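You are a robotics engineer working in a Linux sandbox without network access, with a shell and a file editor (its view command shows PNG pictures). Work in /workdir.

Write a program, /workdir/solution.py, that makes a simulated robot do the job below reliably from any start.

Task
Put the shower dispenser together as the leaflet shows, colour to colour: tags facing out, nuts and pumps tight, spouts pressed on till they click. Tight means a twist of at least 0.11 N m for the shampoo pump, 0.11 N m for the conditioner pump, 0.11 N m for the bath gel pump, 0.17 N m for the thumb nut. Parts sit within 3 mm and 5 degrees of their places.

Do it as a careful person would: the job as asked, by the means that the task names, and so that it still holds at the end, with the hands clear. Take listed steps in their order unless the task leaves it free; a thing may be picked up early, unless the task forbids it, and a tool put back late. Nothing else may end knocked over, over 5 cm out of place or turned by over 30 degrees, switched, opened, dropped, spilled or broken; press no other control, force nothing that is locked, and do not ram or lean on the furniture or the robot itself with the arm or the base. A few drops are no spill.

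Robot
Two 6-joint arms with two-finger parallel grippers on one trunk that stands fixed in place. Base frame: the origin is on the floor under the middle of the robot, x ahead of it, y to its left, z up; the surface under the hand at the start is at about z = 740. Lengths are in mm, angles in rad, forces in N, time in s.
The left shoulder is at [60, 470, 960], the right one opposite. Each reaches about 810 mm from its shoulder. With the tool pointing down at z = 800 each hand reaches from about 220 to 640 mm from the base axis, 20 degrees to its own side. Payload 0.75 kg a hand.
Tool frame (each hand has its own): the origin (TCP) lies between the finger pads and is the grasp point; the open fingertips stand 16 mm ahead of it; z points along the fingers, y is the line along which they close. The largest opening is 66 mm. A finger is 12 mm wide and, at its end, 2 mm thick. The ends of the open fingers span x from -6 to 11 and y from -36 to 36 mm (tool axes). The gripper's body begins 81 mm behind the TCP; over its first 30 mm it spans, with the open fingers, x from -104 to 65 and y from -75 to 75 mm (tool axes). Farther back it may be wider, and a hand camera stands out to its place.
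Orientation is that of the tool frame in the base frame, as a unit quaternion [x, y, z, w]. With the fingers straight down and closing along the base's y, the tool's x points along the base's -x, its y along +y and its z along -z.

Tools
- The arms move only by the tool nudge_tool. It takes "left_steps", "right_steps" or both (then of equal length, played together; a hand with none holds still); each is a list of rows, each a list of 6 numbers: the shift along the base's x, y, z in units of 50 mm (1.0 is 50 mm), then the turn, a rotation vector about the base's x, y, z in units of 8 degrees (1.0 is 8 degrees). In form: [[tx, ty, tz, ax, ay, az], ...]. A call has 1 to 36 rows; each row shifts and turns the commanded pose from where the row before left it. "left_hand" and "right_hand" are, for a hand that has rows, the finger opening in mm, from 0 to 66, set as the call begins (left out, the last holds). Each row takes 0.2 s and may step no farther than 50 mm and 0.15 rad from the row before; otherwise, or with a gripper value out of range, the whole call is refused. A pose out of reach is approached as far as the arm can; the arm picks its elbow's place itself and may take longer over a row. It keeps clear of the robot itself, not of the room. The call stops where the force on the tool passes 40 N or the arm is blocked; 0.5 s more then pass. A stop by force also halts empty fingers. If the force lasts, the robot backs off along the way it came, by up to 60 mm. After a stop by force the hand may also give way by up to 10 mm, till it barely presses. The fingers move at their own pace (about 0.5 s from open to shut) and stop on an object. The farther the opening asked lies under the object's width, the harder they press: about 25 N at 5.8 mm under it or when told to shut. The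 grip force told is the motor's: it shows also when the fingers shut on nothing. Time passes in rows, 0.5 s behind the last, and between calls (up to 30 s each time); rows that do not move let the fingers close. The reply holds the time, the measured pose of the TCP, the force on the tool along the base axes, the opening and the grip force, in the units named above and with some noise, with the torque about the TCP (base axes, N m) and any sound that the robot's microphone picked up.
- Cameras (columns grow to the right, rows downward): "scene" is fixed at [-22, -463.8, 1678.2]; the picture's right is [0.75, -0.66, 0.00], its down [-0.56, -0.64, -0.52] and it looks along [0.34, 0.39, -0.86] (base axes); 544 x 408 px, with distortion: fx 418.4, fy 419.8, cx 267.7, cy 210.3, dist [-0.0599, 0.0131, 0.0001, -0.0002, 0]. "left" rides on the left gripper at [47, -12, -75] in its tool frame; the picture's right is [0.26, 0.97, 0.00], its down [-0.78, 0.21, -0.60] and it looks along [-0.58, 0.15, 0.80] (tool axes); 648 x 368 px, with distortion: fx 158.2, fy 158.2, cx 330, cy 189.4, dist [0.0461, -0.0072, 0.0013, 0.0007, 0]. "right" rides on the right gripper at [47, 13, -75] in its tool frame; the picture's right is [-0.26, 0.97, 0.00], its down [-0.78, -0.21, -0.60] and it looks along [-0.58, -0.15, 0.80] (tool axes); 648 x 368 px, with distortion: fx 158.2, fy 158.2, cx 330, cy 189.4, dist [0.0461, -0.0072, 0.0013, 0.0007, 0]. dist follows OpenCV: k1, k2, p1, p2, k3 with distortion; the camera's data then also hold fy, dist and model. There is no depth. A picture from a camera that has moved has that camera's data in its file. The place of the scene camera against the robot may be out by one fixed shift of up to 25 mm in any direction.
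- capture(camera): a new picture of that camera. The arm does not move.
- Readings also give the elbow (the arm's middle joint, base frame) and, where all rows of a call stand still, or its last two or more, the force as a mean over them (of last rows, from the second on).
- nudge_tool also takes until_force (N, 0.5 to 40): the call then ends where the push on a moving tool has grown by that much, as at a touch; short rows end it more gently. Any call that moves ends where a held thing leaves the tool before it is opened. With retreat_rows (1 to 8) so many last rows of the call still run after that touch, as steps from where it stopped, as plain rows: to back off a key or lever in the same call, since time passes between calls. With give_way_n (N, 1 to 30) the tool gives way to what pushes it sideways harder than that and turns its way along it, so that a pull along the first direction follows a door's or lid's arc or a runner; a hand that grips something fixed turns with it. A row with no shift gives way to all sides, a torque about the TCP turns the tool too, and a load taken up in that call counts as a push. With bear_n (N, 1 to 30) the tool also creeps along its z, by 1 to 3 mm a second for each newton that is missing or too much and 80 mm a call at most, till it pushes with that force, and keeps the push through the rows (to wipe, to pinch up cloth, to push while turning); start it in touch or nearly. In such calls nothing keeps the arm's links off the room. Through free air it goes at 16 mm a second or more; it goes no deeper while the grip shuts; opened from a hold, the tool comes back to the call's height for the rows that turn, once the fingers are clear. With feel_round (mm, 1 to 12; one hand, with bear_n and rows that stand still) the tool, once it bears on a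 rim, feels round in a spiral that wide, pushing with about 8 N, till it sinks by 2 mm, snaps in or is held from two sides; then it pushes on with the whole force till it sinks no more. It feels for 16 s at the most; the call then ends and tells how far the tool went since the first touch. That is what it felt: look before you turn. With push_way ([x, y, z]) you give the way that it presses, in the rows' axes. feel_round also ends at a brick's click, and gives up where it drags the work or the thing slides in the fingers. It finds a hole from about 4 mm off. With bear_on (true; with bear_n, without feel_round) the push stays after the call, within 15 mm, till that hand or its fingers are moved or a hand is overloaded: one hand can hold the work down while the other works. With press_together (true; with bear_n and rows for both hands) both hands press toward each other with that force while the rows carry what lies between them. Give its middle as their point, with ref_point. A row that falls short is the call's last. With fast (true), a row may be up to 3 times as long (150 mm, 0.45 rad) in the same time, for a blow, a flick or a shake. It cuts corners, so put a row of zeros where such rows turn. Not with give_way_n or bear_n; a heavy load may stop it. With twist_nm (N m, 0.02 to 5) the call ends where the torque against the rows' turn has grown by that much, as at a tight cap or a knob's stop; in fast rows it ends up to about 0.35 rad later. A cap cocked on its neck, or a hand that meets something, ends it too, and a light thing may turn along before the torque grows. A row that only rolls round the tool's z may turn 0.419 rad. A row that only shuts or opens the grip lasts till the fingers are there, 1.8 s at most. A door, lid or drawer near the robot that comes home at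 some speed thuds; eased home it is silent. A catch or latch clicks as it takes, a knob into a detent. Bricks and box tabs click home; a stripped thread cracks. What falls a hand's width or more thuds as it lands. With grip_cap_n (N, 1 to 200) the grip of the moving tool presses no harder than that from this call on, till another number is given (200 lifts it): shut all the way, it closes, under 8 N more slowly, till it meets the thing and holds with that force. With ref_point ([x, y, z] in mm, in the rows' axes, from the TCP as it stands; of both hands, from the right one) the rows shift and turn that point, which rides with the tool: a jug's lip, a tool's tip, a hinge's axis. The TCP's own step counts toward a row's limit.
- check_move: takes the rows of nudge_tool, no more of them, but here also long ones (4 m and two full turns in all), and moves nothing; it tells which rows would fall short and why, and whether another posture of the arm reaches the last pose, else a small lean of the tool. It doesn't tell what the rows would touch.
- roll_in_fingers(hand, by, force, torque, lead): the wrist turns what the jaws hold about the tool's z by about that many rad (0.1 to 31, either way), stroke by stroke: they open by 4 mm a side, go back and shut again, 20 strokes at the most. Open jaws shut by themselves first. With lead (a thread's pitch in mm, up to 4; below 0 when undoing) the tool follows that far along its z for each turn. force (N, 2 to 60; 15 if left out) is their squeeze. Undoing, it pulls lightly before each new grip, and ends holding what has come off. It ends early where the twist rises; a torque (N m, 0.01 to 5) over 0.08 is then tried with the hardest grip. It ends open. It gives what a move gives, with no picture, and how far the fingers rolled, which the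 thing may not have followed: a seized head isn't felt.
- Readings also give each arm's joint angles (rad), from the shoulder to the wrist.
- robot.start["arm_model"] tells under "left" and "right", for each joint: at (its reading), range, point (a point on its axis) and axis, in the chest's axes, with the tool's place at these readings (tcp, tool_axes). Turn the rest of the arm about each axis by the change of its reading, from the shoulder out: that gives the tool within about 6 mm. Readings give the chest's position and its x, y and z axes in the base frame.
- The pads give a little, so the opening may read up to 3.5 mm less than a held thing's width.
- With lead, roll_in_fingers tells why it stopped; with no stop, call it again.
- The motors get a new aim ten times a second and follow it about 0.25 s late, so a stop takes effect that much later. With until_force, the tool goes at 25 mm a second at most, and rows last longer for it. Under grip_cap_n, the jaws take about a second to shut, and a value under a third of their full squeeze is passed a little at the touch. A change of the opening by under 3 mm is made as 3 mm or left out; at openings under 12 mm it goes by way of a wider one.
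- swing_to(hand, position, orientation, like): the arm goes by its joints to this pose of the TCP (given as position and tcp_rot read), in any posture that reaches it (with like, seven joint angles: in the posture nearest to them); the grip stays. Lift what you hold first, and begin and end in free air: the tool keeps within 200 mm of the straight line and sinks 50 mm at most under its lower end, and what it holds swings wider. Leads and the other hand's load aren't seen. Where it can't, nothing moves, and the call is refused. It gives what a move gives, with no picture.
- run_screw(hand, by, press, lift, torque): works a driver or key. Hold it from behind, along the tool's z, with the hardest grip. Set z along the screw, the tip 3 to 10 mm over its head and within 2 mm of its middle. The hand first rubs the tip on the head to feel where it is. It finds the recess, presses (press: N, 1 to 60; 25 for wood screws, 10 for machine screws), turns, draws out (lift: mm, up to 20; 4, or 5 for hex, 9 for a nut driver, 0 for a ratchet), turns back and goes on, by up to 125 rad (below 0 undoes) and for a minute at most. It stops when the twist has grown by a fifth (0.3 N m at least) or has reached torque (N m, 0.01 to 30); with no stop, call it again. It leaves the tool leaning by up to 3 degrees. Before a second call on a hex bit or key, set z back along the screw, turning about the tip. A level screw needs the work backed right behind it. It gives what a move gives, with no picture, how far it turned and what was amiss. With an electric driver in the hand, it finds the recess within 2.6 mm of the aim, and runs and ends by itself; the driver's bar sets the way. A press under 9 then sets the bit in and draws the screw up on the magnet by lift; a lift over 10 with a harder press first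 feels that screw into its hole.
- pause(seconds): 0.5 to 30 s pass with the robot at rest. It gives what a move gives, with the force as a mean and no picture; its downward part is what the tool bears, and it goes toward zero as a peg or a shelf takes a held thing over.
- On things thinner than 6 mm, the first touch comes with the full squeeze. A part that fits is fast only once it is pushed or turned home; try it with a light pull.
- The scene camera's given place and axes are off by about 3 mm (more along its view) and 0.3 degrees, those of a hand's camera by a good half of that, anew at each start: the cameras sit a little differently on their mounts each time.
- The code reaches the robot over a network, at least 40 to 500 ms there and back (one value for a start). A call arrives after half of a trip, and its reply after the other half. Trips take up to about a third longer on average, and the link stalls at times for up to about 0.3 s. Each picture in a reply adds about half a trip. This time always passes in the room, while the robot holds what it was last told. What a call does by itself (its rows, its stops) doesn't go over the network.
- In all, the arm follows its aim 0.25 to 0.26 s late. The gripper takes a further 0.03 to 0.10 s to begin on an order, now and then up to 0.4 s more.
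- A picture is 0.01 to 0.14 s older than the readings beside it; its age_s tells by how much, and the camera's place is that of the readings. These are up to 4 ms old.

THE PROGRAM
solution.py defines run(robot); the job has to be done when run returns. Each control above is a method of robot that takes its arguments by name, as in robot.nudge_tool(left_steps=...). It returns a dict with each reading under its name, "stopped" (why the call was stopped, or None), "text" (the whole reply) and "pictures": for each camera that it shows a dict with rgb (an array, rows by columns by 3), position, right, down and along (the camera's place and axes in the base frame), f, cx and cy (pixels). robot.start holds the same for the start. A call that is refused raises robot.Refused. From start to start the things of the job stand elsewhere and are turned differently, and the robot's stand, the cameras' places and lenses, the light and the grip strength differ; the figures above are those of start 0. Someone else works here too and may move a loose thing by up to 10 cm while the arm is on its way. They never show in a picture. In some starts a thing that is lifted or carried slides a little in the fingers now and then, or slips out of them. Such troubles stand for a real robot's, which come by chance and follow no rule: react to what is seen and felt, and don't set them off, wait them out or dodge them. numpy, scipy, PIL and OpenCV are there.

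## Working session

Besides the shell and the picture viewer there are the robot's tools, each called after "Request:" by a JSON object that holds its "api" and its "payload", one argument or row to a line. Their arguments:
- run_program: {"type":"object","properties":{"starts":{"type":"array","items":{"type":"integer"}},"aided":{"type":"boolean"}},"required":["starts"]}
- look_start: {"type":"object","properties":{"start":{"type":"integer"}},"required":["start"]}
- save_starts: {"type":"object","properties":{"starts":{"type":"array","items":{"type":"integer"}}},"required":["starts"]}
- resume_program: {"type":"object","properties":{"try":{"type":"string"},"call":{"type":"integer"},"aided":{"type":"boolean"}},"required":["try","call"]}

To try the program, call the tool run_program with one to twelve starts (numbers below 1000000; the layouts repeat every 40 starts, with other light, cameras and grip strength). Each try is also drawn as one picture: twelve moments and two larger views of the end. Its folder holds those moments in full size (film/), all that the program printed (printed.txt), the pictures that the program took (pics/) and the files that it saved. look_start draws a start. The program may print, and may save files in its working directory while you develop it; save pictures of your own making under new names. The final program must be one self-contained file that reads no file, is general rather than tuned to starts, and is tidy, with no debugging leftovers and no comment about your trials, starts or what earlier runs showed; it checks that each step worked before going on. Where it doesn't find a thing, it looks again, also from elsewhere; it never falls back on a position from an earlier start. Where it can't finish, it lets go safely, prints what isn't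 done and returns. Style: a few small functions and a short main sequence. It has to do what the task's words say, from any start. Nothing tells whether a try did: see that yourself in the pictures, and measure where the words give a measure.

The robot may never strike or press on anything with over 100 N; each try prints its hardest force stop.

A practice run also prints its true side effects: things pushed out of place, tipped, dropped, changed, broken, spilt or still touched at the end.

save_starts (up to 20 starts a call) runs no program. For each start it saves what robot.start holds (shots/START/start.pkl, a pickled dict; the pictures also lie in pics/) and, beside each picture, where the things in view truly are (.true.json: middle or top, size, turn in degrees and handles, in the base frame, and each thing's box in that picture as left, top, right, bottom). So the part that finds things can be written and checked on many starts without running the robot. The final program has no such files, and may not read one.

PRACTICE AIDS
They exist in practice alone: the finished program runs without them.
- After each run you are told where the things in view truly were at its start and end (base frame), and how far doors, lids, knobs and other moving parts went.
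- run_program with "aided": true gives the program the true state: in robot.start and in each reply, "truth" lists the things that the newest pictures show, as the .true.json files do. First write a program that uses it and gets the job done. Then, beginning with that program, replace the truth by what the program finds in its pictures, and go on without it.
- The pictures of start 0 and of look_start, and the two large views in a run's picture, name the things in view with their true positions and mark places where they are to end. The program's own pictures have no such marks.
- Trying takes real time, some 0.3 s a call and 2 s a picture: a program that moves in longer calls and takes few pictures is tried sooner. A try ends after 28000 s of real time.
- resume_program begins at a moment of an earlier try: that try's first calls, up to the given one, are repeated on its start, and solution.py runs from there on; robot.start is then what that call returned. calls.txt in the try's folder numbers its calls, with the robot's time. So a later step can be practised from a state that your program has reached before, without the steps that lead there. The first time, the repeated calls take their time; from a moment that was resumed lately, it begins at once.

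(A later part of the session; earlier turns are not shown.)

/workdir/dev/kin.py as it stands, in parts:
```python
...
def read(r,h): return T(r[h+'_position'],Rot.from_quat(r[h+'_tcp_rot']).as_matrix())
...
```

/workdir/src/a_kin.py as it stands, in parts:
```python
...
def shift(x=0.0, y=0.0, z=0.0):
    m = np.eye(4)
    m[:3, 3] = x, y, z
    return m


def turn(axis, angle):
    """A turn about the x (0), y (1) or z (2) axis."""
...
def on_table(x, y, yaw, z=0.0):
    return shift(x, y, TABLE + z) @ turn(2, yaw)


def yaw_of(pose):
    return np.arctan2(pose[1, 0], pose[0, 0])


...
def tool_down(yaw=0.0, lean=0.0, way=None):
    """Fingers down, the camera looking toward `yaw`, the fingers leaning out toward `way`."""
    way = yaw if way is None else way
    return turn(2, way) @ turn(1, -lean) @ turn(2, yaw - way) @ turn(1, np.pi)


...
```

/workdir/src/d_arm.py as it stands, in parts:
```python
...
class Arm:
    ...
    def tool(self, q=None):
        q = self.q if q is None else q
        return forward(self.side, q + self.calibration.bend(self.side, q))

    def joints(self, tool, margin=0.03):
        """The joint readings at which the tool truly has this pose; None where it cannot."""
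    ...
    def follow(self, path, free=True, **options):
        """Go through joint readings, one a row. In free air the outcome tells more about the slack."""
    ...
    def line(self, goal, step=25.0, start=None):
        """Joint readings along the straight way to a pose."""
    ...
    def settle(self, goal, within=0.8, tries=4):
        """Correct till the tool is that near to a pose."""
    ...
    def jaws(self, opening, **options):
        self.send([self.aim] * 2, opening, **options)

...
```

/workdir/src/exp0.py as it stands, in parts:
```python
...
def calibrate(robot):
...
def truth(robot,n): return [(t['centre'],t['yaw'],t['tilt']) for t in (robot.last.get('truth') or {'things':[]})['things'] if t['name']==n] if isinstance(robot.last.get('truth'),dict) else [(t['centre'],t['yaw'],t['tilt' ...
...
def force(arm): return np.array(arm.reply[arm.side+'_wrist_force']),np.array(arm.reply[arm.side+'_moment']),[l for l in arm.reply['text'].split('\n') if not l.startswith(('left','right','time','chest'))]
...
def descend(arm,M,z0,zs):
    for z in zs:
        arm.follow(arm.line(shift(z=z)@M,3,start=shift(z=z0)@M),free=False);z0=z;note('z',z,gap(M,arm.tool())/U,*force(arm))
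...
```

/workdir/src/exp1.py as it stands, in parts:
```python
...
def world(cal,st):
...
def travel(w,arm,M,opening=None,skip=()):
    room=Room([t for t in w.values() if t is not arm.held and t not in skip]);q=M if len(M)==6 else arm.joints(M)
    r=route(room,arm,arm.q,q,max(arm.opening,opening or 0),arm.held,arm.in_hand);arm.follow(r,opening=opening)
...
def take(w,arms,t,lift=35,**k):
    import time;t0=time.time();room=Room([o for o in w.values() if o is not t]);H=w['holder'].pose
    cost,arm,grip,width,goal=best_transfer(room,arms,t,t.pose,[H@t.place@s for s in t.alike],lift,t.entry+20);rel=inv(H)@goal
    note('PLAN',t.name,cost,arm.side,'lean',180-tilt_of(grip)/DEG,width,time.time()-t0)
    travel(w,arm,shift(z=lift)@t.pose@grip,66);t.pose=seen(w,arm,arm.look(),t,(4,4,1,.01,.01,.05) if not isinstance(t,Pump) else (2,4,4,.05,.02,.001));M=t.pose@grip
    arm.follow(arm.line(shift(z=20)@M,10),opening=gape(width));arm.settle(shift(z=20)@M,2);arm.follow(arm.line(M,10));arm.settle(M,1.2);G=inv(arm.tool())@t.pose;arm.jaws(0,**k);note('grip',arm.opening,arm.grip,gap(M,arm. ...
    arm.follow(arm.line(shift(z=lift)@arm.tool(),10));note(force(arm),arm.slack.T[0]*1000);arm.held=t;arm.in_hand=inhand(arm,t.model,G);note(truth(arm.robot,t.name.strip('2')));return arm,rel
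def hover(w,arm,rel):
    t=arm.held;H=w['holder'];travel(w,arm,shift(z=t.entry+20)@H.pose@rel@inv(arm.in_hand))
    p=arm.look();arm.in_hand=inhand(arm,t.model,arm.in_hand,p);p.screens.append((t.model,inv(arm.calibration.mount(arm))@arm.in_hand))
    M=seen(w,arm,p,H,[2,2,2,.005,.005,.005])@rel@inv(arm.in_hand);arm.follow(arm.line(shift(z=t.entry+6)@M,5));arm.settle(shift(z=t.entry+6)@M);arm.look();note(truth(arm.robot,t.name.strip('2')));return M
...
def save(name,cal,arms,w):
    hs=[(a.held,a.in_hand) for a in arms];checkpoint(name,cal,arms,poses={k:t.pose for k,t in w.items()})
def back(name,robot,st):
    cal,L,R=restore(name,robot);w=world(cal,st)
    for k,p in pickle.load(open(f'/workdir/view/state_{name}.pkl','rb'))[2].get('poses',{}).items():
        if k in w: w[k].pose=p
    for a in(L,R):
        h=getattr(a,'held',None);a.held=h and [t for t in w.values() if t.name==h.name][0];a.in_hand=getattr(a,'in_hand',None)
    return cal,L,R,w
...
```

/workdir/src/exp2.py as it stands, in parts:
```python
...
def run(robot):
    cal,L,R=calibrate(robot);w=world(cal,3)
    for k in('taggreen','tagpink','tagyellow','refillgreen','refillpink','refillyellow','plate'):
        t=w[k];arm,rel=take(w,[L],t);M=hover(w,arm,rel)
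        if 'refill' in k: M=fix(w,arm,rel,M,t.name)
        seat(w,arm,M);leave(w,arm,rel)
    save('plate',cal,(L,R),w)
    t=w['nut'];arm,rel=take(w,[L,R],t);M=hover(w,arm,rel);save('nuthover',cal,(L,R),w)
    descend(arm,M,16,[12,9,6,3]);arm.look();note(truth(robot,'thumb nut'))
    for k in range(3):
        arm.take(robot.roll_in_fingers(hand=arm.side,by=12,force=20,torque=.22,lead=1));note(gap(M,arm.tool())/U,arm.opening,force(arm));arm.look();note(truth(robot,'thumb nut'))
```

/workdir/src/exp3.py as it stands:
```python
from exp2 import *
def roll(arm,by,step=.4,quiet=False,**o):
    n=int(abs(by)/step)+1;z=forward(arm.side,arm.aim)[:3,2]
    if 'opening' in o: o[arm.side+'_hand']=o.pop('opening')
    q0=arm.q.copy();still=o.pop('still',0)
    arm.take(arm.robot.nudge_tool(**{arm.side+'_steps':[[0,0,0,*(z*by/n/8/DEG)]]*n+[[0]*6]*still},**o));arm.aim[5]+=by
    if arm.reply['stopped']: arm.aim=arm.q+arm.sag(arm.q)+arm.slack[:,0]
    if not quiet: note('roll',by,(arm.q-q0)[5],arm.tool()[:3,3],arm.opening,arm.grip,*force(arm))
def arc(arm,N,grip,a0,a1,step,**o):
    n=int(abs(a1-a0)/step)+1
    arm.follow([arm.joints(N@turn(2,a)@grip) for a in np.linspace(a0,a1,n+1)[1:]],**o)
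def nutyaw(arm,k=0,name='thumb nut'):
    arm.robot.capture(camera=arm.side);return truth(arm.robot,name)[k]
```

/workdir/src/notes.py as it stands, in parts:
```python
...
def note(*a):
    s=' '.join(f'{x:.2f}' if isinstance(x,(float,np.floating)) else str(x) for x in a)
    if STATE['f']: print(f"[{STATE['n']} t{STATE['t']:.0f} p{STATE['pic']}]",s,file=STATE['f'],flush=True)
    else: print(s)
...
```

Request:
{"api": "resume_program", "payload": {
  "try": "018_start3",
  "call": 276,
  "aided": true
}}

```text
start 3: the program ran to its end; ended at 559 s after 89 calls; force stops 0; side effects: none; picture: runs/020_start3/film.png
truly, at the start (base frame, mm): dispenser holder middle [392.0, -30.0, 809.0], turned -88.0 degrees; shampoo refill middle [534.0, 307.0, 809.0], turned -105.0 degrees; shampoo tag middle [416.0, 359.0, 762.0], turned -112.0 degrees; conditioner refill middle [553.0, -21.0, 809.0], turned 81.0 degrees; conditioner tag middle [358.0, 215.0, 762.0], turned -112.0 degrees; bath gel refill middle [528.0, 154.0, 809.0], turned 64.0 degrees; bath gel tag middle [387.0, 287.0, 762.0], turned -112.0 degrees; lock plate middle [276.0, 266.0, 755.0], turned -85.0 degrees; shampoo pump middle [554.0, -160.0, 751.0], turned -162.0 degrees; shampoo spout middle [314.0, -464.0, 750.0], turned -21.0 degrees; conditioner pump middle [320.0, -212.0, 754.0], turned -38.0 degrees; conditioner spout middle [601.0, -341.0, 750.0], turned -151.0 degrees; bath gel pump middle [399.0, -525.0, 751.0], turned 158.0 degrees; bath gel spout middle [494.0, -493.0, 750.0], turned 67.0 degrees; thumb nut middle [284.0, 42.0, 746.0], turned -151.0 degrees; thumb nut middle [381.0, -224.0, 746.0], turned -113.0 degrees
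truly, at the end (base frame, mm): dispenser holder middle [392.0, -31.0, 809.0], turned -88.0 degrees; shampoo refill middle [395.0, 45.0, 817.0], turned -180.0 degrees; shampoo tag middle [344.0, 43.0, 765.0], turned -88.0 degrees; conditioner refill middle [397.0, -31.0, 817.0], turned 94.0 degrees; conditioner tag middle [347.0, -33.0, 765.0], turned -88.0 degrees; bath gel refill middle [399.0, -105.0, 817.0], turned 0.0 degrees; bath gel tag middle [348.0, -108.0, 765.0], turned -88.0 degrees; lock plate middle [398.0, -29.0, 864.0], turned 92.0 degrees; shampoo pump middle [554.0, -160.0, 751.0], turned -162.0 degrees; shampoo spout middle [314.0, -464.0, 750.0], turned -21.0 degrees; conditioner pump middle [320.0, -212.0, 754.0], turned -38.0 degrees; conditioner spout middle [601.0, -341.0, 750.0], turned -151.0 degrees; bath gel pump middle [399.0, -525.0, 751.0], turned 158.0 degrees; bath gel spout middle [494.0, -493.0, 750.0], turned 67.0 degrees; thumb nut middle [393.0, 98.0, 873.0], turned -137.0 degrees; thumb nut middle [381.0, -224.0, 746.0], turned -113.0 degrees
```

```bash
cd /workdir; cut -c1-220 runs/020_start3/notes.txt | grep -v settle
```

```text
[5 t434 p-1] go [-0.28 -1.4  -0.92 -0.05  0.14  0.09]
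[8 t436 p1] TECH 0 0.06 0.50 -69.00
[15 t447 p2] ang -41.00 [-0.55 -0.01  9.86] 23.10 14.60 [-4.7  8.1  0.4] [-0.04 -0.12  0.09] []
[22 t457 p3] ang -11.00 [-1.05  0.39 10.48] 23.40 14.70 [ -3.3   2.9 -13.2] [-0.1  -0.07  0.06] []
[28 t466 p4] ang 18.00 [-1.51 -0.26 10.67] 24.10 15.80 [-3.2  3.3 -8.1] [ 0.03 -0.09  0.08] []
[35 t477 p5] ang 28.00 [-0.01 -0.42 10.47] 23.10 13.70 [-2.6  3.2  0.3] [0.1  0.07 0.22] []
[43 t490 p6] ang 28.00 [ 0.15 -0.23 12.07] 23.10 13.40 [ 5.6 -4.2 -2.3] [0.1  0.14 0.18] []
[50 t501 p7] ang 29.00 [ 0.26 -0.39 11.35] 23.10 12.60 [ 5.4 -6.7 -0.9] [0.12 0.14 0.17] []
[56 t511 p8] ang 29.00 [-0.67 -0.26 10.47] 23.10 12.80 [-4.7  6.8  0.7] [-0.08 -0.17  0.16] []
[60 t517 p8] go [ 0.03 -0.   -0.6   0.08 -0.13 -0.19]
[64 t520 p10] TECH 0 0.14 0.50 29.00
[69 t527 p11] ang 29.00 [ 0.62 -0.3  11.67] 23.40 12.90 [-4.9  4.5 -0.3] [-0.11 -0.05  0.15] []
[74 t536 p12] ang 31.00 [-2.34 -0.34 10.78] 23.10 13.90 [-7.   7.6  1.1] [0.12 0.15 0.08] []
[79 t542 p13] ang 31.00 [ 1.35 -0.06 11.34] 23.40 12.70 [ 2.9 -3.1 -3.9] [0.04 0.05 0.06] []
[85 t552 p14] ang 32.00 [-2.33 -0.47 10.98] 23.10 13.80 [ 3.1 -2.  -2.8] [0.15 0.12 0.01] []
[89 t558 p14] go [-0.64  1.34 -0.02  0.09 -0.14 -0.01]
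[89 t558 p14] Traceback (most recent call last):
  File "solution.py", line 5, in run
    try: exp.run(notes.Logged(robot))
         ~~~~~~~^^^^^^^^^^^^^^^^^^^^^
  File "/workdir/src/exp.py", line 7, in run
                                                                                                    ~~~~~~~~^^^^^^^^^^
  File "/workdir/src/d_arm.py", line 139, in line
    raise Trouble(f"the {self.side} arm cannot reach there")
d_arm.Trouble: the left arm cannot reach there
```

```bash
cd /workdir/src; cat > exp.py <<'E'
from exp3 import *
def run(robot):
    cal,L,R,w=back('snug',robot,3);arm=L;N=shift(393.6,98.7,867)@turn(2,-.84)
    def ang(): return (-105-nutyaw(arm)[1]+150)%360-150
    for lean,h,depth,step,size in [(0,8,6,.06,.4),(30,7,5,.08,.4)]:
        grip=shift(z=h)@tool_down(0,lean*DEG)@shift(0,0,depth-16)
        arm.jaws(36);arm.follow(arm.line(shift(z=15)@arm.tool()));go(arm,shift(z=15)@N@grip);arm.follow(arm.line(N@grip,8));arm.settle(N@grip);a=0
        while ang()>0:
            arc(arm,N,grip,a,-.3,.14);arm.settle(N@turn(2,-.3)@grip);arm.jaws(0,grip_cap_n=200);arc(arm,N,grip,-.3,.3,.1,free=False);note('loosen',ang(),*force(arm));arm.jaws(36);a=.3
        note('TECH',lean,step,size,ang());last=-99;stall=0
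        for k in range(14):
            arc(arm,N,grip,a,size/2,.14);arm.settle(N@turn(2,size/2)@grip);arm.jaws(0);a=size/2
            for j in range(3):
                arc(arm,N,grip,a,a-size/3,step,free=False);a-=size/3
                now=ang();note('ang',now,(inv(arm.tool())@N@shift(z=6))[:3,3],arm.opening,arm.grip,*force(arm),truth(robot,'lock plate'),round((arm.aim-arm.q)[5]*1000))
            arm.jaws(36);note('')
            stall+=now-last<3;last=now
            if stall>=2: break
E
```

```text
(no output)
```

Request:
{"api": "resume_program", "payload": {
  "try": "018_start3",
  "call": 276,
  "aided": true
}}

```text
start 3: the program ran to its end; ended at 647 s after 185 calls; force stops 0; side effects: dp plate is still touched; picture: runs/021_start3/film.png
truly, at the start (base frame, mm): dispenser holder middle [392.0, -30.0, 809.0], turned -88.0 degrees; shampoo refill middle [534.0, 307.0, 809.0], turned -105.0 degrees; shampoo tag middle [416.0, 359.0, 762.0], turned -112.0 degrees; conditioner refill middle [553.0, -21.0, 809.0], turned 81.0 degrees; conditioner tag middle [358.0, 215.0, 762.0], turned -112.0 degrees; bath gel refill middle [528.0, 154.0, 809.0], turned 64.0 degrees; bath gel tag middle [387.0, 287.0, 762.0], turned -112.0 degrees; lock plate middle [276.0, 266.0, 755.0], turned -85.0 degrees; shampoo pump middle [554.0, -160.0, 751.0], turned -162.0 degrees; shampoo spout middle [314.0, -464.0, 750.0], turned -21.0 degrees; conditioner pump middle [320.0, -212.0, 754.0], turned -38.0 degrees; conditioner spout middle [601.0, -341.0, 750.0], turned -151.0 degrees; bath gel pump middle [399.0, -525.0, 751.0], turned 158.0 degrees; bath gel spout middle [494.0, -493.0, 750.0], turned 67.0 degrees; thumb nut middle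 [284.0, 42.0, 746.0], turned -151.0 degrees; thumb nut middle [381.0, -224.0, 746.0], turned -113.0 degrees
truly, at the end (base frame, mm): dispenser holder middle [392.0, -31.0, 809.0], turned -88.0 degrees; shampoo refill middle [394.0, 44.0, 817.0], turned -180.0 degrees; shampoo tag middle [344.0, 42.0, 765.0], turned -88.0 degrees; conditioner refill middle [397.0, -31.0, 817.0], turned 94.0 degrees; conditioner tag middle [346.0, -33.0, 765.0], turned -88.0 degrees; bath gel refill middle [399.0, -106.0, 817.0], turned 0.0 degrees; bath gel tag middle [348.0, -108.0, 765.0], turned -88.0 degrees; lock plate middle [396.0, -32.0, 864.0], turned 92.0 degrees; shampoo pump middle [554.0, -160.0, 751.0], turned -162.0 degrees; shampoo spout middle [314.0, -464.0, 750.0], turned -21.0 degrees; conditioner pump middle [320.0, -212.0, 754.0], turned -38.0 degrees; conditioner spout middle [601.0, -341.0, 750.0], turned -151.0 degrees; bath gel pump middle [399.0, -525.0, 751.0], turned 158.0 degrees; bath gel spout middle [494.0, -493.0, 750.0], turned 67.0 degrees; thumb nut middle [393.0, 97.0, 873.0], turned 157.0 degrees; thumb nut middle [381.0, -224.0, 746.0], turned -113.0 degrees
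```

```bash
cd /workdir; cut -c1-220 runs/021_start3/notes.txt | grep -v settle| sed 's/^\[[^]]*\] //'
```

```text
go [-0.03 -0.9  -0.89  0.05 -0.05  0.13]
TECH 0 0.06 0.40 -69.00
ang -62.00 [-0.76 -0.22 11.99] 22.80 24.20 [-8.3  8.6  1. ] [ 0.13 -0.15  0.01] [] [([398.0, -29.0, 865.0], 92.0, 0)] 6
ang -54.00 [-0.81 -0.05 12.08] 22.80 24.20 [ 5.5 -5.9  0.8] [0.3  0.03 0.05] [] [([398.0, -29.0, 864.0], 92.0, 0)] 3
ang -46.00 [-0.82  0.15 12.07] 22.80 23.80 [ 5.4 -5.9 -0.5] [0.25 0.11 0.02] [] [([398.0, -29.0, 864.0], 92.0, 0)] 4

ang -38.00 [-0.5  -0.16 13.09] 23.80 24.20 [-2.4  2.1  5.5] [0.24 0.15 0.06] [] [([398.0, -29.0, 864.0], 92.0, 0)] 4
ang -31.00 [-0.61 -0.08 13.28] 23.80 24.60 [ 4.8 -5.9  0.7] [0.17 0.07 0.05] [] [([398.0, -29.0, 864.0], 92.0, 0)] 13
ang -23.00 [-0.46 -0.03 13.08] 23.80 23.90 [-8.7  7.9  2.8] [-0.03 -0.07  0.04] [] [([398.0, -29.0, 864.0], 92.0, 0)] 5

ang -16.00 [-0.62 -0.12 11.67] 23.40 24.00 [-0.9  1.9  1.8] [0.04 0.11 0.04] [] [([398.0, -29.0, 864.0], 92.0, 0)] 7
ang -10.00 [-0.32  0.01 11.69] 23.40 24.00 [-6.9  8.2  0.5] [-0.08 -0.11  0.05] [] [([398.0, -29.0, 864.0], 92.0, 0)] 4
ang -6.00 [ 0.25 -0.04 11.97] 23.10 24.00 [ 1.9 -3.4 -4.9] [0.29 0.02 0.05] [] [([398.0, -29.0, 864.0], 92.0, 0)] -3

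ang 2.00 [-1.41 -0.16 11.48] 23.40 23.60 [-10.1  10.7   0. ] [-0.08 -0.12  0.03] [] [([398.0, -29.0, 864.0], 92.0, 0)] 1
ang 10.00 [-1.51  0.05 11.67] 23.40 24.10 [ 3.7 -3.5  0.5] [ 0.22 -0.02  0.05] [] [([398.0, -29.0, 864.0], 92.0, 0)] 6
ang 17.00 [-1.39  0.07 11.47] 23.40 24.60 [-10.   10.2  -0.2] [-0.07 -0.2   0.14] [] [([398.0, -29.0, 864.0], 92.0, 0)] 13

ang 20.00 [ 0.28 -0.26 12.57] 23.80 24.60 [ 1.9 -1.9  8.9] [0.07 0.16 0.09] [] [([398.0, -30.0, 864.0], 92.0, 0)] 12
ang 21.00 [-0.03 -0.13 12.27] 23.10 23.90 [ 2.5 -0.5  7.4] [-0.06 -0.1   0.07] [] [([398.0, -30.0, 864.0], 92.0, 0)] 8
ang 26.00 [ 0.14 -0.1  12.28] 22.80 24.50 [-2.5  2.   4.2] [0.13 0.17 0.13] [] [([398.0, -30.0, 864.0], 92.0, 0)] 21

ang 29.00 [ 0.26  0.06 11.96] 24.10 24.20 [ 4.3 -4.6 -4.7] [0.01 0.08 0.19] [] [([398.0, -30.0, 864.0], 92.0, 0)] 18
ang 29.00 [-0.45  0.05 11.98] 23.80 23.80 [ 3.8 -4.1 -6.1] [-0.2  -0.06  0.1 ] [] [([398.0, -30.0, 864.0], 92.0, 0)] 12
ang 29.00 [ 0.42  0.37 11.88] 23.10 24.00 [-7.1  5.5  0.4] [-0.09 -0.15  0.08] [] [([398.0, -30.0, 864.0], 92.0, 0)] 5

ang 30.00 [-0.11 -0.03 11.67] 24.10 23.70 [ 0.7 -1.8 -6.3] [ 0.03 -0.03  0.17] [] [([398.0, -30.0, 864.0], 92.0, 0)] 15
ang 30.00 [-0.02  0.06 12.06] 23.80 24.00 [ 0.7 -2.2 -4.3] [0.08 0.06 0.1 ] [] [([398.0, -30.0, 864.0], 92.0, 0)] 7
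ang 30.00 [ 0.1   0.16 11.99] 23.10 24.10 [-3.8  5.5  1.4] [-0.11  0.01  0.04] [] [([398.0, -30.0, 864.0], 92.0, 0)] 10

ang 31.00 [ 0.56 -0.08 11.96] 23.80 23.70 [ 3.6 -6.  -2.9] [0.1  0.04 0.21] [] [([398.0, -29.0, 864.0], 92.0, 0)] 19
ang 31.00 [-0.09  0.08 11.98] 23.80 23.70 [ 3.8 -5.4 -4.3] [-0.17 -0.03  0.12] [] [([398.0, -29.0, 864.0], 92.0, 0)] 14
ang 31.00 [-0.32 -0.01 12.46] 23.40 23.90 [ 0.4 -2.4 -6.8] [ 0.06  0.08 -0.02] [] [([398.0, -29.0, 864.0], 92.0, 0)] 4

go [-0.5   0.55 -0.22 -0.06 -0.18 -0.14]
loosen -3.00 [-4.8  5.2  5. ] [-0.2   0.05 -0.07] []
TECH 30 0.08 0.40 -3.00
ang 7.00 [ 2.6  -0.05 12.75] 23.40 24.00 [ 4.1 -6.6  1.8] [0.22 0.02 0.04] [] [([397.0, -31.0, 864.0], 92.0, 0)] -2
ang 14.00 [ 2.61 -0.03 12.8 ] 23.40 24.10 [-3.7  2.9  5.1] [-0.14 -0.15  0.05] [] [([397.0, -31.0, 864.0], 92.0, 0)] 22
ang 22.00 [ 2.37  0.29 12.64] 23.40 24.40 [-5.   4.9  6.4] [ 0.   -0.23  0.08] [] [([396.0, -31.0, 864.0], 92.0, 0)] -4

ang 30.00 [ 2.52 -0.19 12.92] 24.10 24.00 [ 2.7 -4.6  2.1] [ 0.27 -0.04  0.06] [] [([396.0, -31.0, 864.0], 92.0, 0)] 4
ang 37.00 [ 2.45 -0.11 12.53] 24.10 23.90 [-7.1  7.2  9.4] [ 0.13 -0.08  0.14] [] [([396.0, -31.0, 864.0], 92.0, 0)] 23
ang 44.00 [ 2.6   0.08 12.63] 24.10 24.10 [-7.9  7.5  9.7] [ 0.04 -0.19  0.17] [] [([396.0, -31.0, 864.0], 92.0, 0)] -2

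ang 49.00 [ 2.16 -0.04 13.02] 23.10 23.60 [ 3.3 -4.5  4.3] [0.25 0.05 0.15] [] [([396.0, -31.0, 864.0], 92.0, 0)] 13
ang 56.00 [ 1.94 -0.09 12.92] 23.10 24.20 [-5.1  6.  10.3] [-0.03 -0.29  0.12] [] [([396.0, -31.0, 864.0], 92.0, 0)] 5
ang 63.00 [ 2.09 -0.1  12.69] 23.10 24.50 [-6.5  7.1 10.5] [ 0.05 -0.08  0.24] [] [([396.0, -31.0, 864.0], 92.0, 0)] 21

ang 69.00 [ 1.54  0.3  13.26] 23.80 24.40 [ 2.3 -4.   4.8] [ 0.3  -0.01  0.19] [] [([396.0, -31.0, 864.0], 92.0, 0)] 26
ang 77.00 [ 1.68  0.1  12.96] 23.80 24.10 [-7.7  6.3 11. ] [ 0.04 -0.2   0.17] [] [([396.0, -31.0, 864.0], 92.0, 0)] 9
ang 82.00 [ 1.82  0.21 12.5 ] 24.10 24.10 [-7.2  5.  12. ] [ 0.05 -0.2   0.24] [] [([396.0, -31.0, 864.0], 92.0, 0)] 13

ang 83.00 [ 2.66  0.04 12.52] 23.10 24.10 [ 2.5 -3.6  4.6] [0.27 0.1  0.15] [] [([396.0, -31.0, 864.0], 92.0, 0)] 29
ang 90.00 [ 2.52  0.06 12.24] 23.10 24.30 [-5.8  6.6  9.8] [ 0.03 -0.21  0.25] [] [([396.0, -31.0, 864.0], 92.0, 0)] 9
ang 96.00 [ 2.58  0.15 12.29] 23.10 24.00 [-5.6  5.1 11.1] [ 0.05 -0.16  0.26] [] [([396.0, -31.0, 864.0], 92.0, 0)] 26

ang 96.00 [ 1.77  0.15 13.  ] 23.80 24.00 [ 1.3 -3.2  6.3] [0.3  0.   0.14] [] [([396.0, -31.0, 864.0], 92.0, 0)] 6
ang 96.00 [ 2.58  0.09 12.33] 23.40 23.70 [-4.7  4.3 10.6] [0.1  0.02 0.02] [] [([396.0, -31.0, 864.0], 92.0, 0)] 13
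ang 97.00 [ 2.63  0.12 12.26] 23.10 24.00 [-7.2  7.2 12.4] [-0.07 -0.2   0.24] [] [([396.0, -31.0, 864.0], 92.0, 0)] 7

ang 98.00 [ 1.99  0.21 12.91] 23.80 24.20 [ 1.6 -2.2  6. ] [0.15 0.14 0.16] [] [([396.0, -32.0, 864.0], 92.0, 0)] 38
ang 98.00 [ 2.77  0.07 12.45] 23.40 23.70 [-5.3  6.3 12.7] [ 0.02 -0.05  0.03] [] [([396.0, -32.0, 864.0], 92.0, 0)] 10
ang 98.00 [ 3.69  0.25 11.63] 23.10 24.10 [-4.4  3.8 12. ] [-0.05 -0.16  0.19] [] [([396.0, -32.0, 864.0], 92.0, 0)] 6
```

```bash
cd /workdir/src; cat > exp.py <<'E'
from exp3 import *
def run(robot):
    cal,L,R=calibrate(robot);w=world(cal,3);save('cal',cal,(L,R),w)
    t=w['nut'];arm,rel=take(w,[L],t);M=hover(w,arm,rel)
    descend(arm,M,16,[12,9,7]);y0=nutyaw(arm);note(y0);tot=0;last=y0[1]
    def ang(exp):
        nonlocal tot,last
        y=nutyaw(arm);d=(last-y[1]-exp/DEG+300)%360-300+exp/DEG;tot+=d;last=y[1];return tot,y[0][2]
    for k in range(6):
        by=2.9-arm.aim[5];roll(arm,by,.4);note(ang(by))
        arm.jaws(34);roll(arm,-5.8,quiet=True);arm.jaws(0)
    for k in range(56):
        roll(arm,.1,.05,still=2);note(ang(.1))
        if norm((arm.tool()-M)[:2,3])>7: break
E
```

```text
(no output)
```

Request:
{"api": "run_program", "payload": {
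  "starts": [3],
  "aided": true
}}

```text
start 3: the program ran to its end; ended at 135 s after 79 calls; force stops 0; side effects: dp holder is still touched; picture: runs/022_start3/film.png
truly, at the start (base frame, mm): dispenser holder middle [392.0, -30.0, 809.0], turned -88.0 degrees; shampoo refill middle [534.0, 307.0, 809.0], turned -105.0 degrees; shampoo tag middle [416.0, 359.0, 762.0], turned -112.0 degrees; conditioner refill middle [553.0, -21.0, 809.0], turned 81.0 degrees; conditioner tag middle [358.0, 215.0, 762.0], turned -112.0 degrees; bath gel refill middle [528.0, 154.0, 809.0], turned 64.0 degrees; bath gel tag middle [387.0, 287.0, 762.0], turned -112.0 degrees; lock plate middle [276.0, 266.0, 755.0], turned -85.0 degrees; shampoo pump middle [554.0, -160.0, 751.0], turned -162.0 degrees; shampoo spout middle [314.0, -464.0, 750.0], turned -21.0 degrees; conditioner pump middle [320.0, -212.0, 754.0], turned -38.0 degrees; conditioner spout middle [601.0, -341.0, 750.0], turned -151.0 degrees; bath gel pump middle [399.0, -525.0, 751.0], turned 158.0 degrees; bath gel spout middle [494.0, -493.0, 750.0], turned 67.0 degrees; thumb nut middle [284.0, 42.0, 746.0], turned -151.0 degrees; thumb nut middle [381.0, -224.0, 746.0], turned -113.0 degrees
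truly, at the end (base frame, mm): dispenser holder middle [391.0, -25.0, 809.0], turned -88.0 degrees; shampoo refill middle [534.0, 307.0, 809.0], turned -105.0 degrees; shampoo tag middle [416.0, 359.0, 762.0], turned -112.0 degrees; conditioner refill middle [553.0, -21.0, 809.0], turned 81.0 degrees; conditioner tag middle [358.0, 215.0, 762.0], turned -112.0 degrees; bath gel refill middle [528.0, 154.0, 809.0], turned 64.0 degrees; bath gel tag middle [387.0, 287.0, 762.0], turned -112.0 degrees; lock plate middle [276.0, 266.0, 755.0], turned -85.0 degrees; shampoo pump middle [554.0, -160.0, 751.0], turned -162.0 degrees; shampoo spout middle [314.0, -464.0, 750.0], turned -21.0 degrees; conditioner pump middle [319.0, -211.0, 754.0], turned -37.0 degrees; conditioner spout middle [601.0, -341.0, 750.0], turned -151.0 degrees; bath gel pump middle [399.0, -525.0, 751.0], turned 158.0 degrees; bath gel spout middle [494.0, -493.0, 750.0], turned 67.0 degrees; thumb nut middle [253.0, -51.0, 746.0], turned -166.0 degrees; thumb nut middle [381.0, -224.0, 746.0], turned -113.0 degrees
```

```bash
cd /workdir; sed -n '/PLAN/,$p' runs/022_start3/notes.txt | cut -c1-220 | sed 's/^\[[^]]*\] //;s/np.float64//g' | awk '/^roll/{printf "%s ",$0;next}{print}'
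```

```text
PLAN thumb nut 1.64 left lean 0.00 24 0.21
seen thumb nut 0.00 0 [-0.  0.  0.  0.  0.  0.]
settle 0 [-1.42  1.07 -0.46  0.03 -0.02  0.08]
settle 0 [-0.36  0.83 -0.71  0.26  0.22  0.08]
grip 0.00 18.80 [-0.01  0.17 -0.66  0.09 -0.5  -0.11]
(array([ 0.7,  0.4, -3.9]), array([-0.16, -0.02,  0.01]), []) [ 1.69 -7.55 -2.45 -4.25  5.24  2.19]
inhand 0.00 0 [ 0.  0.  0. -0.  0. -0.]
[([253.0, -51.0, 746.0], -166.0, 0), ([381.0, -224.0, 746.0], -113.0, 0)]
inhand 0.00 0 [ 0.  0.  0. -0.  0. -0.]
seen dispenser holder 0.88 655 [-0.67 -0.45 -0.82  0.11 -0.08  0.01]
settle 0 [ 0.44 -0.64  0.18 -0.19  0.02 -0.09]
[([253.0, -51.0, 746.0], -166.0, 0), ([381.0, -224.0, 746.0], -113.0, 0)]
z 12 [-0.35  0.24 11.62  0.23  0.02  0.09] [ 0.6 -2.   1.7] [0.08 0.14 0.  ] []
z 9 [-0.38  0.74  8.4   0.18  0.12  0.06] [ 0.8 -0.8  1.3] [ 0.13 -0.02  0.01] []
z 7 [-0.28  0.74  8.2   0.11  0.13  0.08] [0.2 0.4 9.4] [0.17 0.1  0.02] []
([253.0, -51.0, 746.0], -166.0, 0)
roll 2.91 2.91 [393.18  96.77 893.94] 0.00 18.90 [-0.4 -0.7  8.6] [0.05 0.1  0.  ] [] ((0.0), 746.0)
roll 5.80 5.79 [394.25 100.91 886.2 ] 5.20 24.60 [1.1 1.9 4. ] [0.21 0.1  0.01] [] ((360.0), 746.0)
roll 5.80 5.78 [393.75 101.51 884.5 ] 5.20 24.10 [0.1 0.6 0. ] [ 0.03 -0.04  0.01] [] ((720.0), 746.0)
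roll 5.80 2.49 [390.3  101.52 887.45] 0.00 17.50 [-3.5  3.8 -0.2] [-0.12 -0.05 -0.02] ['stopped in row 7 (left hand): the held thing left the tool; the commanded pose is now the measured one'] ((1080.0), 746.0)
roll 9.11 6.11 [393.22 106.23 884.91] 5.20 24.00 [-1.   3.9 -5.9] [0.07 0.06 0.05] [] ((1440.0), 746.0)
roll 5.80 1.81 [388.19 100.92 888.11] 0.00 17.20 [ 1.9 -1.9  1.4] [ 0.06  0.07 -0.02] ['stopped in row 5 (left hand): the held thing left the tool; the commanded pose is now the measured one'] ((1800.0), 746.0)
roll 0.10 0.09 [391.89 104.23 886.15] 5.20 24.50 [ 3.2 -0.6 -0.4] [ 0.12 -0.1   0.07] [] ((1800.0), 746.0)
```

```bash
cd /workdir/src; python3 - <<'E'
s=open('exp.py').read()
s=s.replace("cal,L,R=calibrate(robot);w=world(cal,3);save('cal',cal,(L,R),w)","""cal,L,R,w=back('cal',robot,3);t=w['nut']
    travel(w,L,shift(z=60)@t.pose@shift()@inv(turn(2,yaw_of(t.pose)))@tool_down(-1));y=nutyaw(L);t.pose=on_table(*y[0][:2],y[1]*DEG);note(y)""").replace("take(w,[L],t)","take(w,[L,R],t)")
open('exp.py','w').write(s)
E
grep CHECK ../runs/022_start3/notes.txt
```

```text
[32 t53 p15] CHECKPOINT cal
```

Request:
{"api": "resume_program", "payload": {
  "try": "022_start3",
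  "call": 32,
  "aided": true
}}

```text
start 3: the program ran to its end; ended at 149 s after 63 calls; force stops 0; side effects: dp holder is still touched; picture: runs/023_start3/film.png
truly, at the start (base frame, mm): dispenser holder middle [392.0, -30.0, 809.0], turned -88.0 degrees; shampoo refill middle [534.0, 307.0, 809.0], turned -105.0 degrees; shampoo tag middle [416.0, 359.0, 762.0], turned -112.0 degrees; conditioner refill middle [553.0, -21.0, 809.0], turned 81.0 degrees; conditioner tag middle [358.0, 215.0, 762.0], turned -112.0 degrees; bath gel refill middle [528.0, 154.0, 809.0], turned 64.0 degrees; bath gel tag middle [387.0, 287.0, 762.0], turned -112.0 degrees; lock plate middle [276.0, 266.0, 755.0], turned -85.0 degrees; shampoo pump middle [554.0, -160.0, 751.0], turned -162.0 degrees; shampoo spout middle [314.0, -464.0, 750.0], turned -21.0 degrees; conditioner pump middle [320.0, -212.0, 754.0], turned -38.0 degrees; conditioner spout middle [601.0, -341.0, 750.0], turned -151.0 degrees; bath gel pump middle [399.0, -525.0, 751.0], turned 158.0 degrees; bath gel spout middle [494.0, -493.0, 750.0], turned 67.0 degrees; thumb nut middle [284.0, 42.0, 746.0], turned -151.0 degrees; thumb nut middle [381.0, -224.0, 746.0], turned -113.0 degrees
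truly, at the end (base frame, mm): dispenser holder middle [389.0, -25.0, 809.0], turned -87.0 degrees; shampoo refill middle [534.0, 307.0, 809.0], turned -105.0 degrees; shampoo tag middle [416.0, 359.0, 762.0], turned -112.0 degrees; conditioner refill middle [553.0, -21.0, 809.0], turned 81.0 degrees; conditioner tag middle [358.0, 215.0, 762.0], turned -112.0 degrees; bath gel refill middle [528.0, 154.0, 809.0], turned 64.0 degrees; lock plate middle [276.0, 266.0, 755.0], turned -85.0 degrees; shampoo pump middle [554.0, -160.0, 751.0], turned -162.0 degrees; shampoo spout middle [314.0, -464.0, 750.0], turned -21.0 degrees; conditioner pump middle [319.0, -211.0, 754.0], turned -37.0 degrees; conditioner spout middle [601.0, -341.0, 750.0], turned -151.0 degrees; bath gel pump middle [399.0, -525.0, 751.0], turned 158.0 degrees; bath gel spout middle [494.0, -493.0, 750.0], turned 67.0 degrees; thumb nut middle [407.0, 40.0, 760.0], turned 93.0 degrees; thumb nut middle [381.0, -224.0, 746.0], turned -113.0 degrees; tag stand middle [387.0, 287.0, 747.0], turned -112.0 degrees
```

```bash
cd /workdir; cat runs/023_start3/notes.txt | cut -c1-220 | sed 's/^\[[^]]*\] //;s/np.float64//g' | awk '/^roll/{printf "%s ",$0;next}{print}'
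```

```text
([253.0, -51.0, 746.0], -166.0, 0)
PLAN thumb nut 1.68 left lean 0.00 24 0.35
seen thumb nut 0.84 63 [-0.28 -0.05 -0.09  0.01 -0.05  0.12]
settle 0 [-0.36  0.62 -2.04  0.07 -0.08 -0.09]
settle 0 [-0.08  0.59 -1.32  0.06  0.04 -0.01]
grip 23.80 24.20 [-0.02 -0.39  0.82 -0.01 -0.06  0.01]
(array([-1.4,  0.1, -3.3]), array([-0.14, -0.08, -0.02]), []) [ 1.75 -9.39  2.36 -3.48  1.3   2.52]
inhand 0.62 52 [ 1.16 -0.18  1.6   0.46 -0.69  0.01]
[([251.0, -50.0, 779.0], -166.0, 0), ([381.0, -224.0, 746.0], -113.0, 0)]
inhand 0.51 42 [ 0.44 -0.03  0.81  0.43  0.19  0.  ]
seen dispenser holder 0.84 421 [-0.54 -0.08 -0.67  0.06 -0.1  -0.04]
settle 2 [ 0.54 -0.26  1.17 -0.09 -0.14 -0.21]
[([394.0, 97.0, 886.0], -168.0, 1), ([381.0, -224.0, 746.0], -113.0, 0)]
z 12 [ 0.74 -0.04 12.72 -0.11 -0.02 -0.24] [ 0.3 -1.9  7.6] [0.12 0.15 0.  ] []
z 9 [ 1.14 -0.34 12.31 -0.23 -0.12 -0.24] [ 1.7 -2.3 11.4] [ 0.14  0.21 -0.02] []
z 7 [ 1.73 -1.05 11.8  -0.46 -0.32 -0.25] [ 1.9 -1.8  9.5] [0.17 0.19 0.  ] []
([396.0, 96.0, 884.0], -166.0, 8)
roll 2.92 2.90 [389.    92.37 894.94] 23.10 23.70 [-7.7  3.9 12.3] [ 0.11 -0.07  0.12] [] ((157.00000000000003), 886.0)
roll 5.80 2.01 [390.28  98.41 886.83] 0.00 18.20 [ 1.6 -1.9  0.9] [0.09 0.11 0.03] ['stopped in row 7 (left hand): the held thing left the tool; the commanded pose is now the measured one'] ((463.0), 760.0)
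roll 9.58 6.11 [394.35 104.92 883.84] 5.20 24.10 [ 0.   5.2 -2.4] [-0.03  0.03  0.06] [] ((823.0), 760.0)
roll 5.80 5.78 [392.37 103.82 886.04] 5.20 24.10 [-4.   6.6  0.1] [-0.04 -0.07  0.06] [] ((1182.0), 760.0)
roll 5.80 1.13 [389.44  98.22 890.86] 0.00 17.70 [ 1.4 -2.9  0.7] [ 0.06  0.06 -0.01] ['stopped in row 4 (left hand): the held thing left the tool; the commanded pose is now the measured one'] ((1542.0), 760.0)
roll 10.30 1.16 [388.39  98.73 890.  ] 0.00 18.90 [ 1.  -1.2  0.2] [ 0.06  0.06 -0.03] ['stopped in row 4 (left hand): the held thing left the tool; the commanded pose is now the measured one'] ((1901.0), 760.0)
roll 0.10 0.09 [390.52  99.34 888.54] 0.00 19.20 [ 3.5 -3.4  1.2] [0.02 0.09 0.03] [] ((1901.0), 760.0)
roll 0.10 0.10 [390.02  99.53 888.74] 0.00 19.20 [ 0.2 -0.1 -0.3] [-0.08 -0.07 -0.01] [] ((1901.0), 760.0)
roll 0.10 0.10 [389.92  99.53 888.73] 0.00 19.30 [ 0.7 -0.6 -0.6] [-0.12 -0.06  0.04] [] ((1901.0), 760.0)
roll 0.10 0.10 [389.73  99.54 888.74] 0.00 18.70 [ 0.6 -1.5 -0.8] [-0.07 -0.04  0.01] [] ((1901.0), 760.0)
roll 0.10 0.10 [389.33  99.33 888.94] 0.00 18.70 [ 2.4 -1.3 -0.2] [-0.09  0.    0.  ] [] ((1901.0), 760.0)
roll 0.10 0.10 [388.75  99.33 889.46] 0.00 19.00 [-2.8  1.6 -2.4] [-0.16 -0.1   0.01] [] ((1901.0), 760.0)
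```

```bash
cd /workdir/src; python3 - <<'E'
s=open('exp.py').read()
s=s.replace("descend(arm,M,16,[12,9,7]);","""descend(arm,M,16,[11.5])
    for r in (1.5,2.5,3.5):
        if arm.tool()[2,3]-M[2,3]<9: break
        arm.follow([arm.joints(shift(r*np.cos(a),r*np.sin(a),8)@M) for a in np.linspace(0,2*np.pi,13)]+[arm.joints(shift(z=8)@M)],free=False);note('circle',r,gap(M,arm.tool())/U,*force(arm),nutyaw(arm))
    if arm.tool()[2,3]-M[2,3]>9.5: return
    """)
open('exp.py','w').write(s)
E
```

```text
(no output)
```

Request:
{"api": "resume_program", "payload": {
  "try": "022_start3",
  "call": 32,
  "aided": true
}}

```text
start 3: the program ran to its end; ended at 273 s after 166 calls; force stops 0; side effects: none; picture: runs/024_start3/film.png
truly, at the start (base frame, mm): dispenser holder middle [392.0, -30.0, 809.0], turned -88.0 degrees; shampoo refill middle [534.0, 307.0, 809.0], turned -105.0 degrees; shampoo tag middle [416.0, 359.0, 762.0], turned -112.0 degrees; conditioner refill middle [553.0, -21.0, 809.0], turned 81.0 degrees; conditioner tag middle [358.0, 215.0, 762.0], turned -112.0 degrees; bath gel refill middle [528.0, 154.0, 809.0], turned 64.0 degrees; bath gel tag middle [387.0, 287.0, 762.0], turned -112.0 degrees; lock plate middle [276.0, 266.0, 755.0], turned -85.0 degrees; shampoo pump middle [554.0, -160.0, 751.0], turned -162.0 degrees; shampoo spout middle [314.0, -464.0, 750.0], turned -21.0 degrees; conditioner pump middle [320.0, -212.0, 754.0], turned -38.0 degrees; conditioner spout middle [601.0, -341.0, 750.0], turned -151.0 degrees; bath gel pump middle [399.0, -525.0, 751.0], turned 158.0 degrees; bath gel spout middle [494.0, -493.0, 750.0], turned 67.0 degrees; thumb nut middle [284.0, 42.0, 746.0], turned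 -151.0 degrees; thumb nut middle [381.0, -224.0, 746.0], turned -113.0 degrees
truly, at the end (base frame, mm): dispenser holder middle [390.0, -23.0, 809.0], turned -87.0 degrees; shampoo refill middle [534.0, 307.0, 809.0], turned -105.0 degrees; shampoo tag middle [416.0, 359.0, 762.0], turned -112.0 degrees; conditioner refill middle [553.0, -21.0, 809.0], turned 81.0 degrees; conditioner tag middle [358.0, 215.0, 762.0], turned -112.0 degrees; bath gel refill middle [528.0, 154.0, 809.0], turned 64.0 degrees; bath gel tag middle [387.0, 287.0, 762.0], turned -112.0 degrees; lock plate middle [276.0, 266.0, 755.0], turned -85.0 degrees; shampoo pump middle [554.0, -160.0, 751.0], turned -162.0 degrees; shampoo spout middle [314.0, -464.0, 750.0], turned -21.0 degrees; conditioner pump middle [320.0, -212.0, 754.0], turned -37.0 degrees; conditioner spout middle [601.0, -341.0, 750.0], turned -151.0 degrees; bath gel pump middle [399.0, -525.0, 751.0], turned 158.0 degrees; bath gel spout middle [494.0, -493.0, 750.0], turned 67.0 degrees; thumb nut middle [388.0, 105.0, 877.0], turned -176.0 degrees; thumb nut middle [381.0, -224.0, 746.0], turned -113.0 degrees
```

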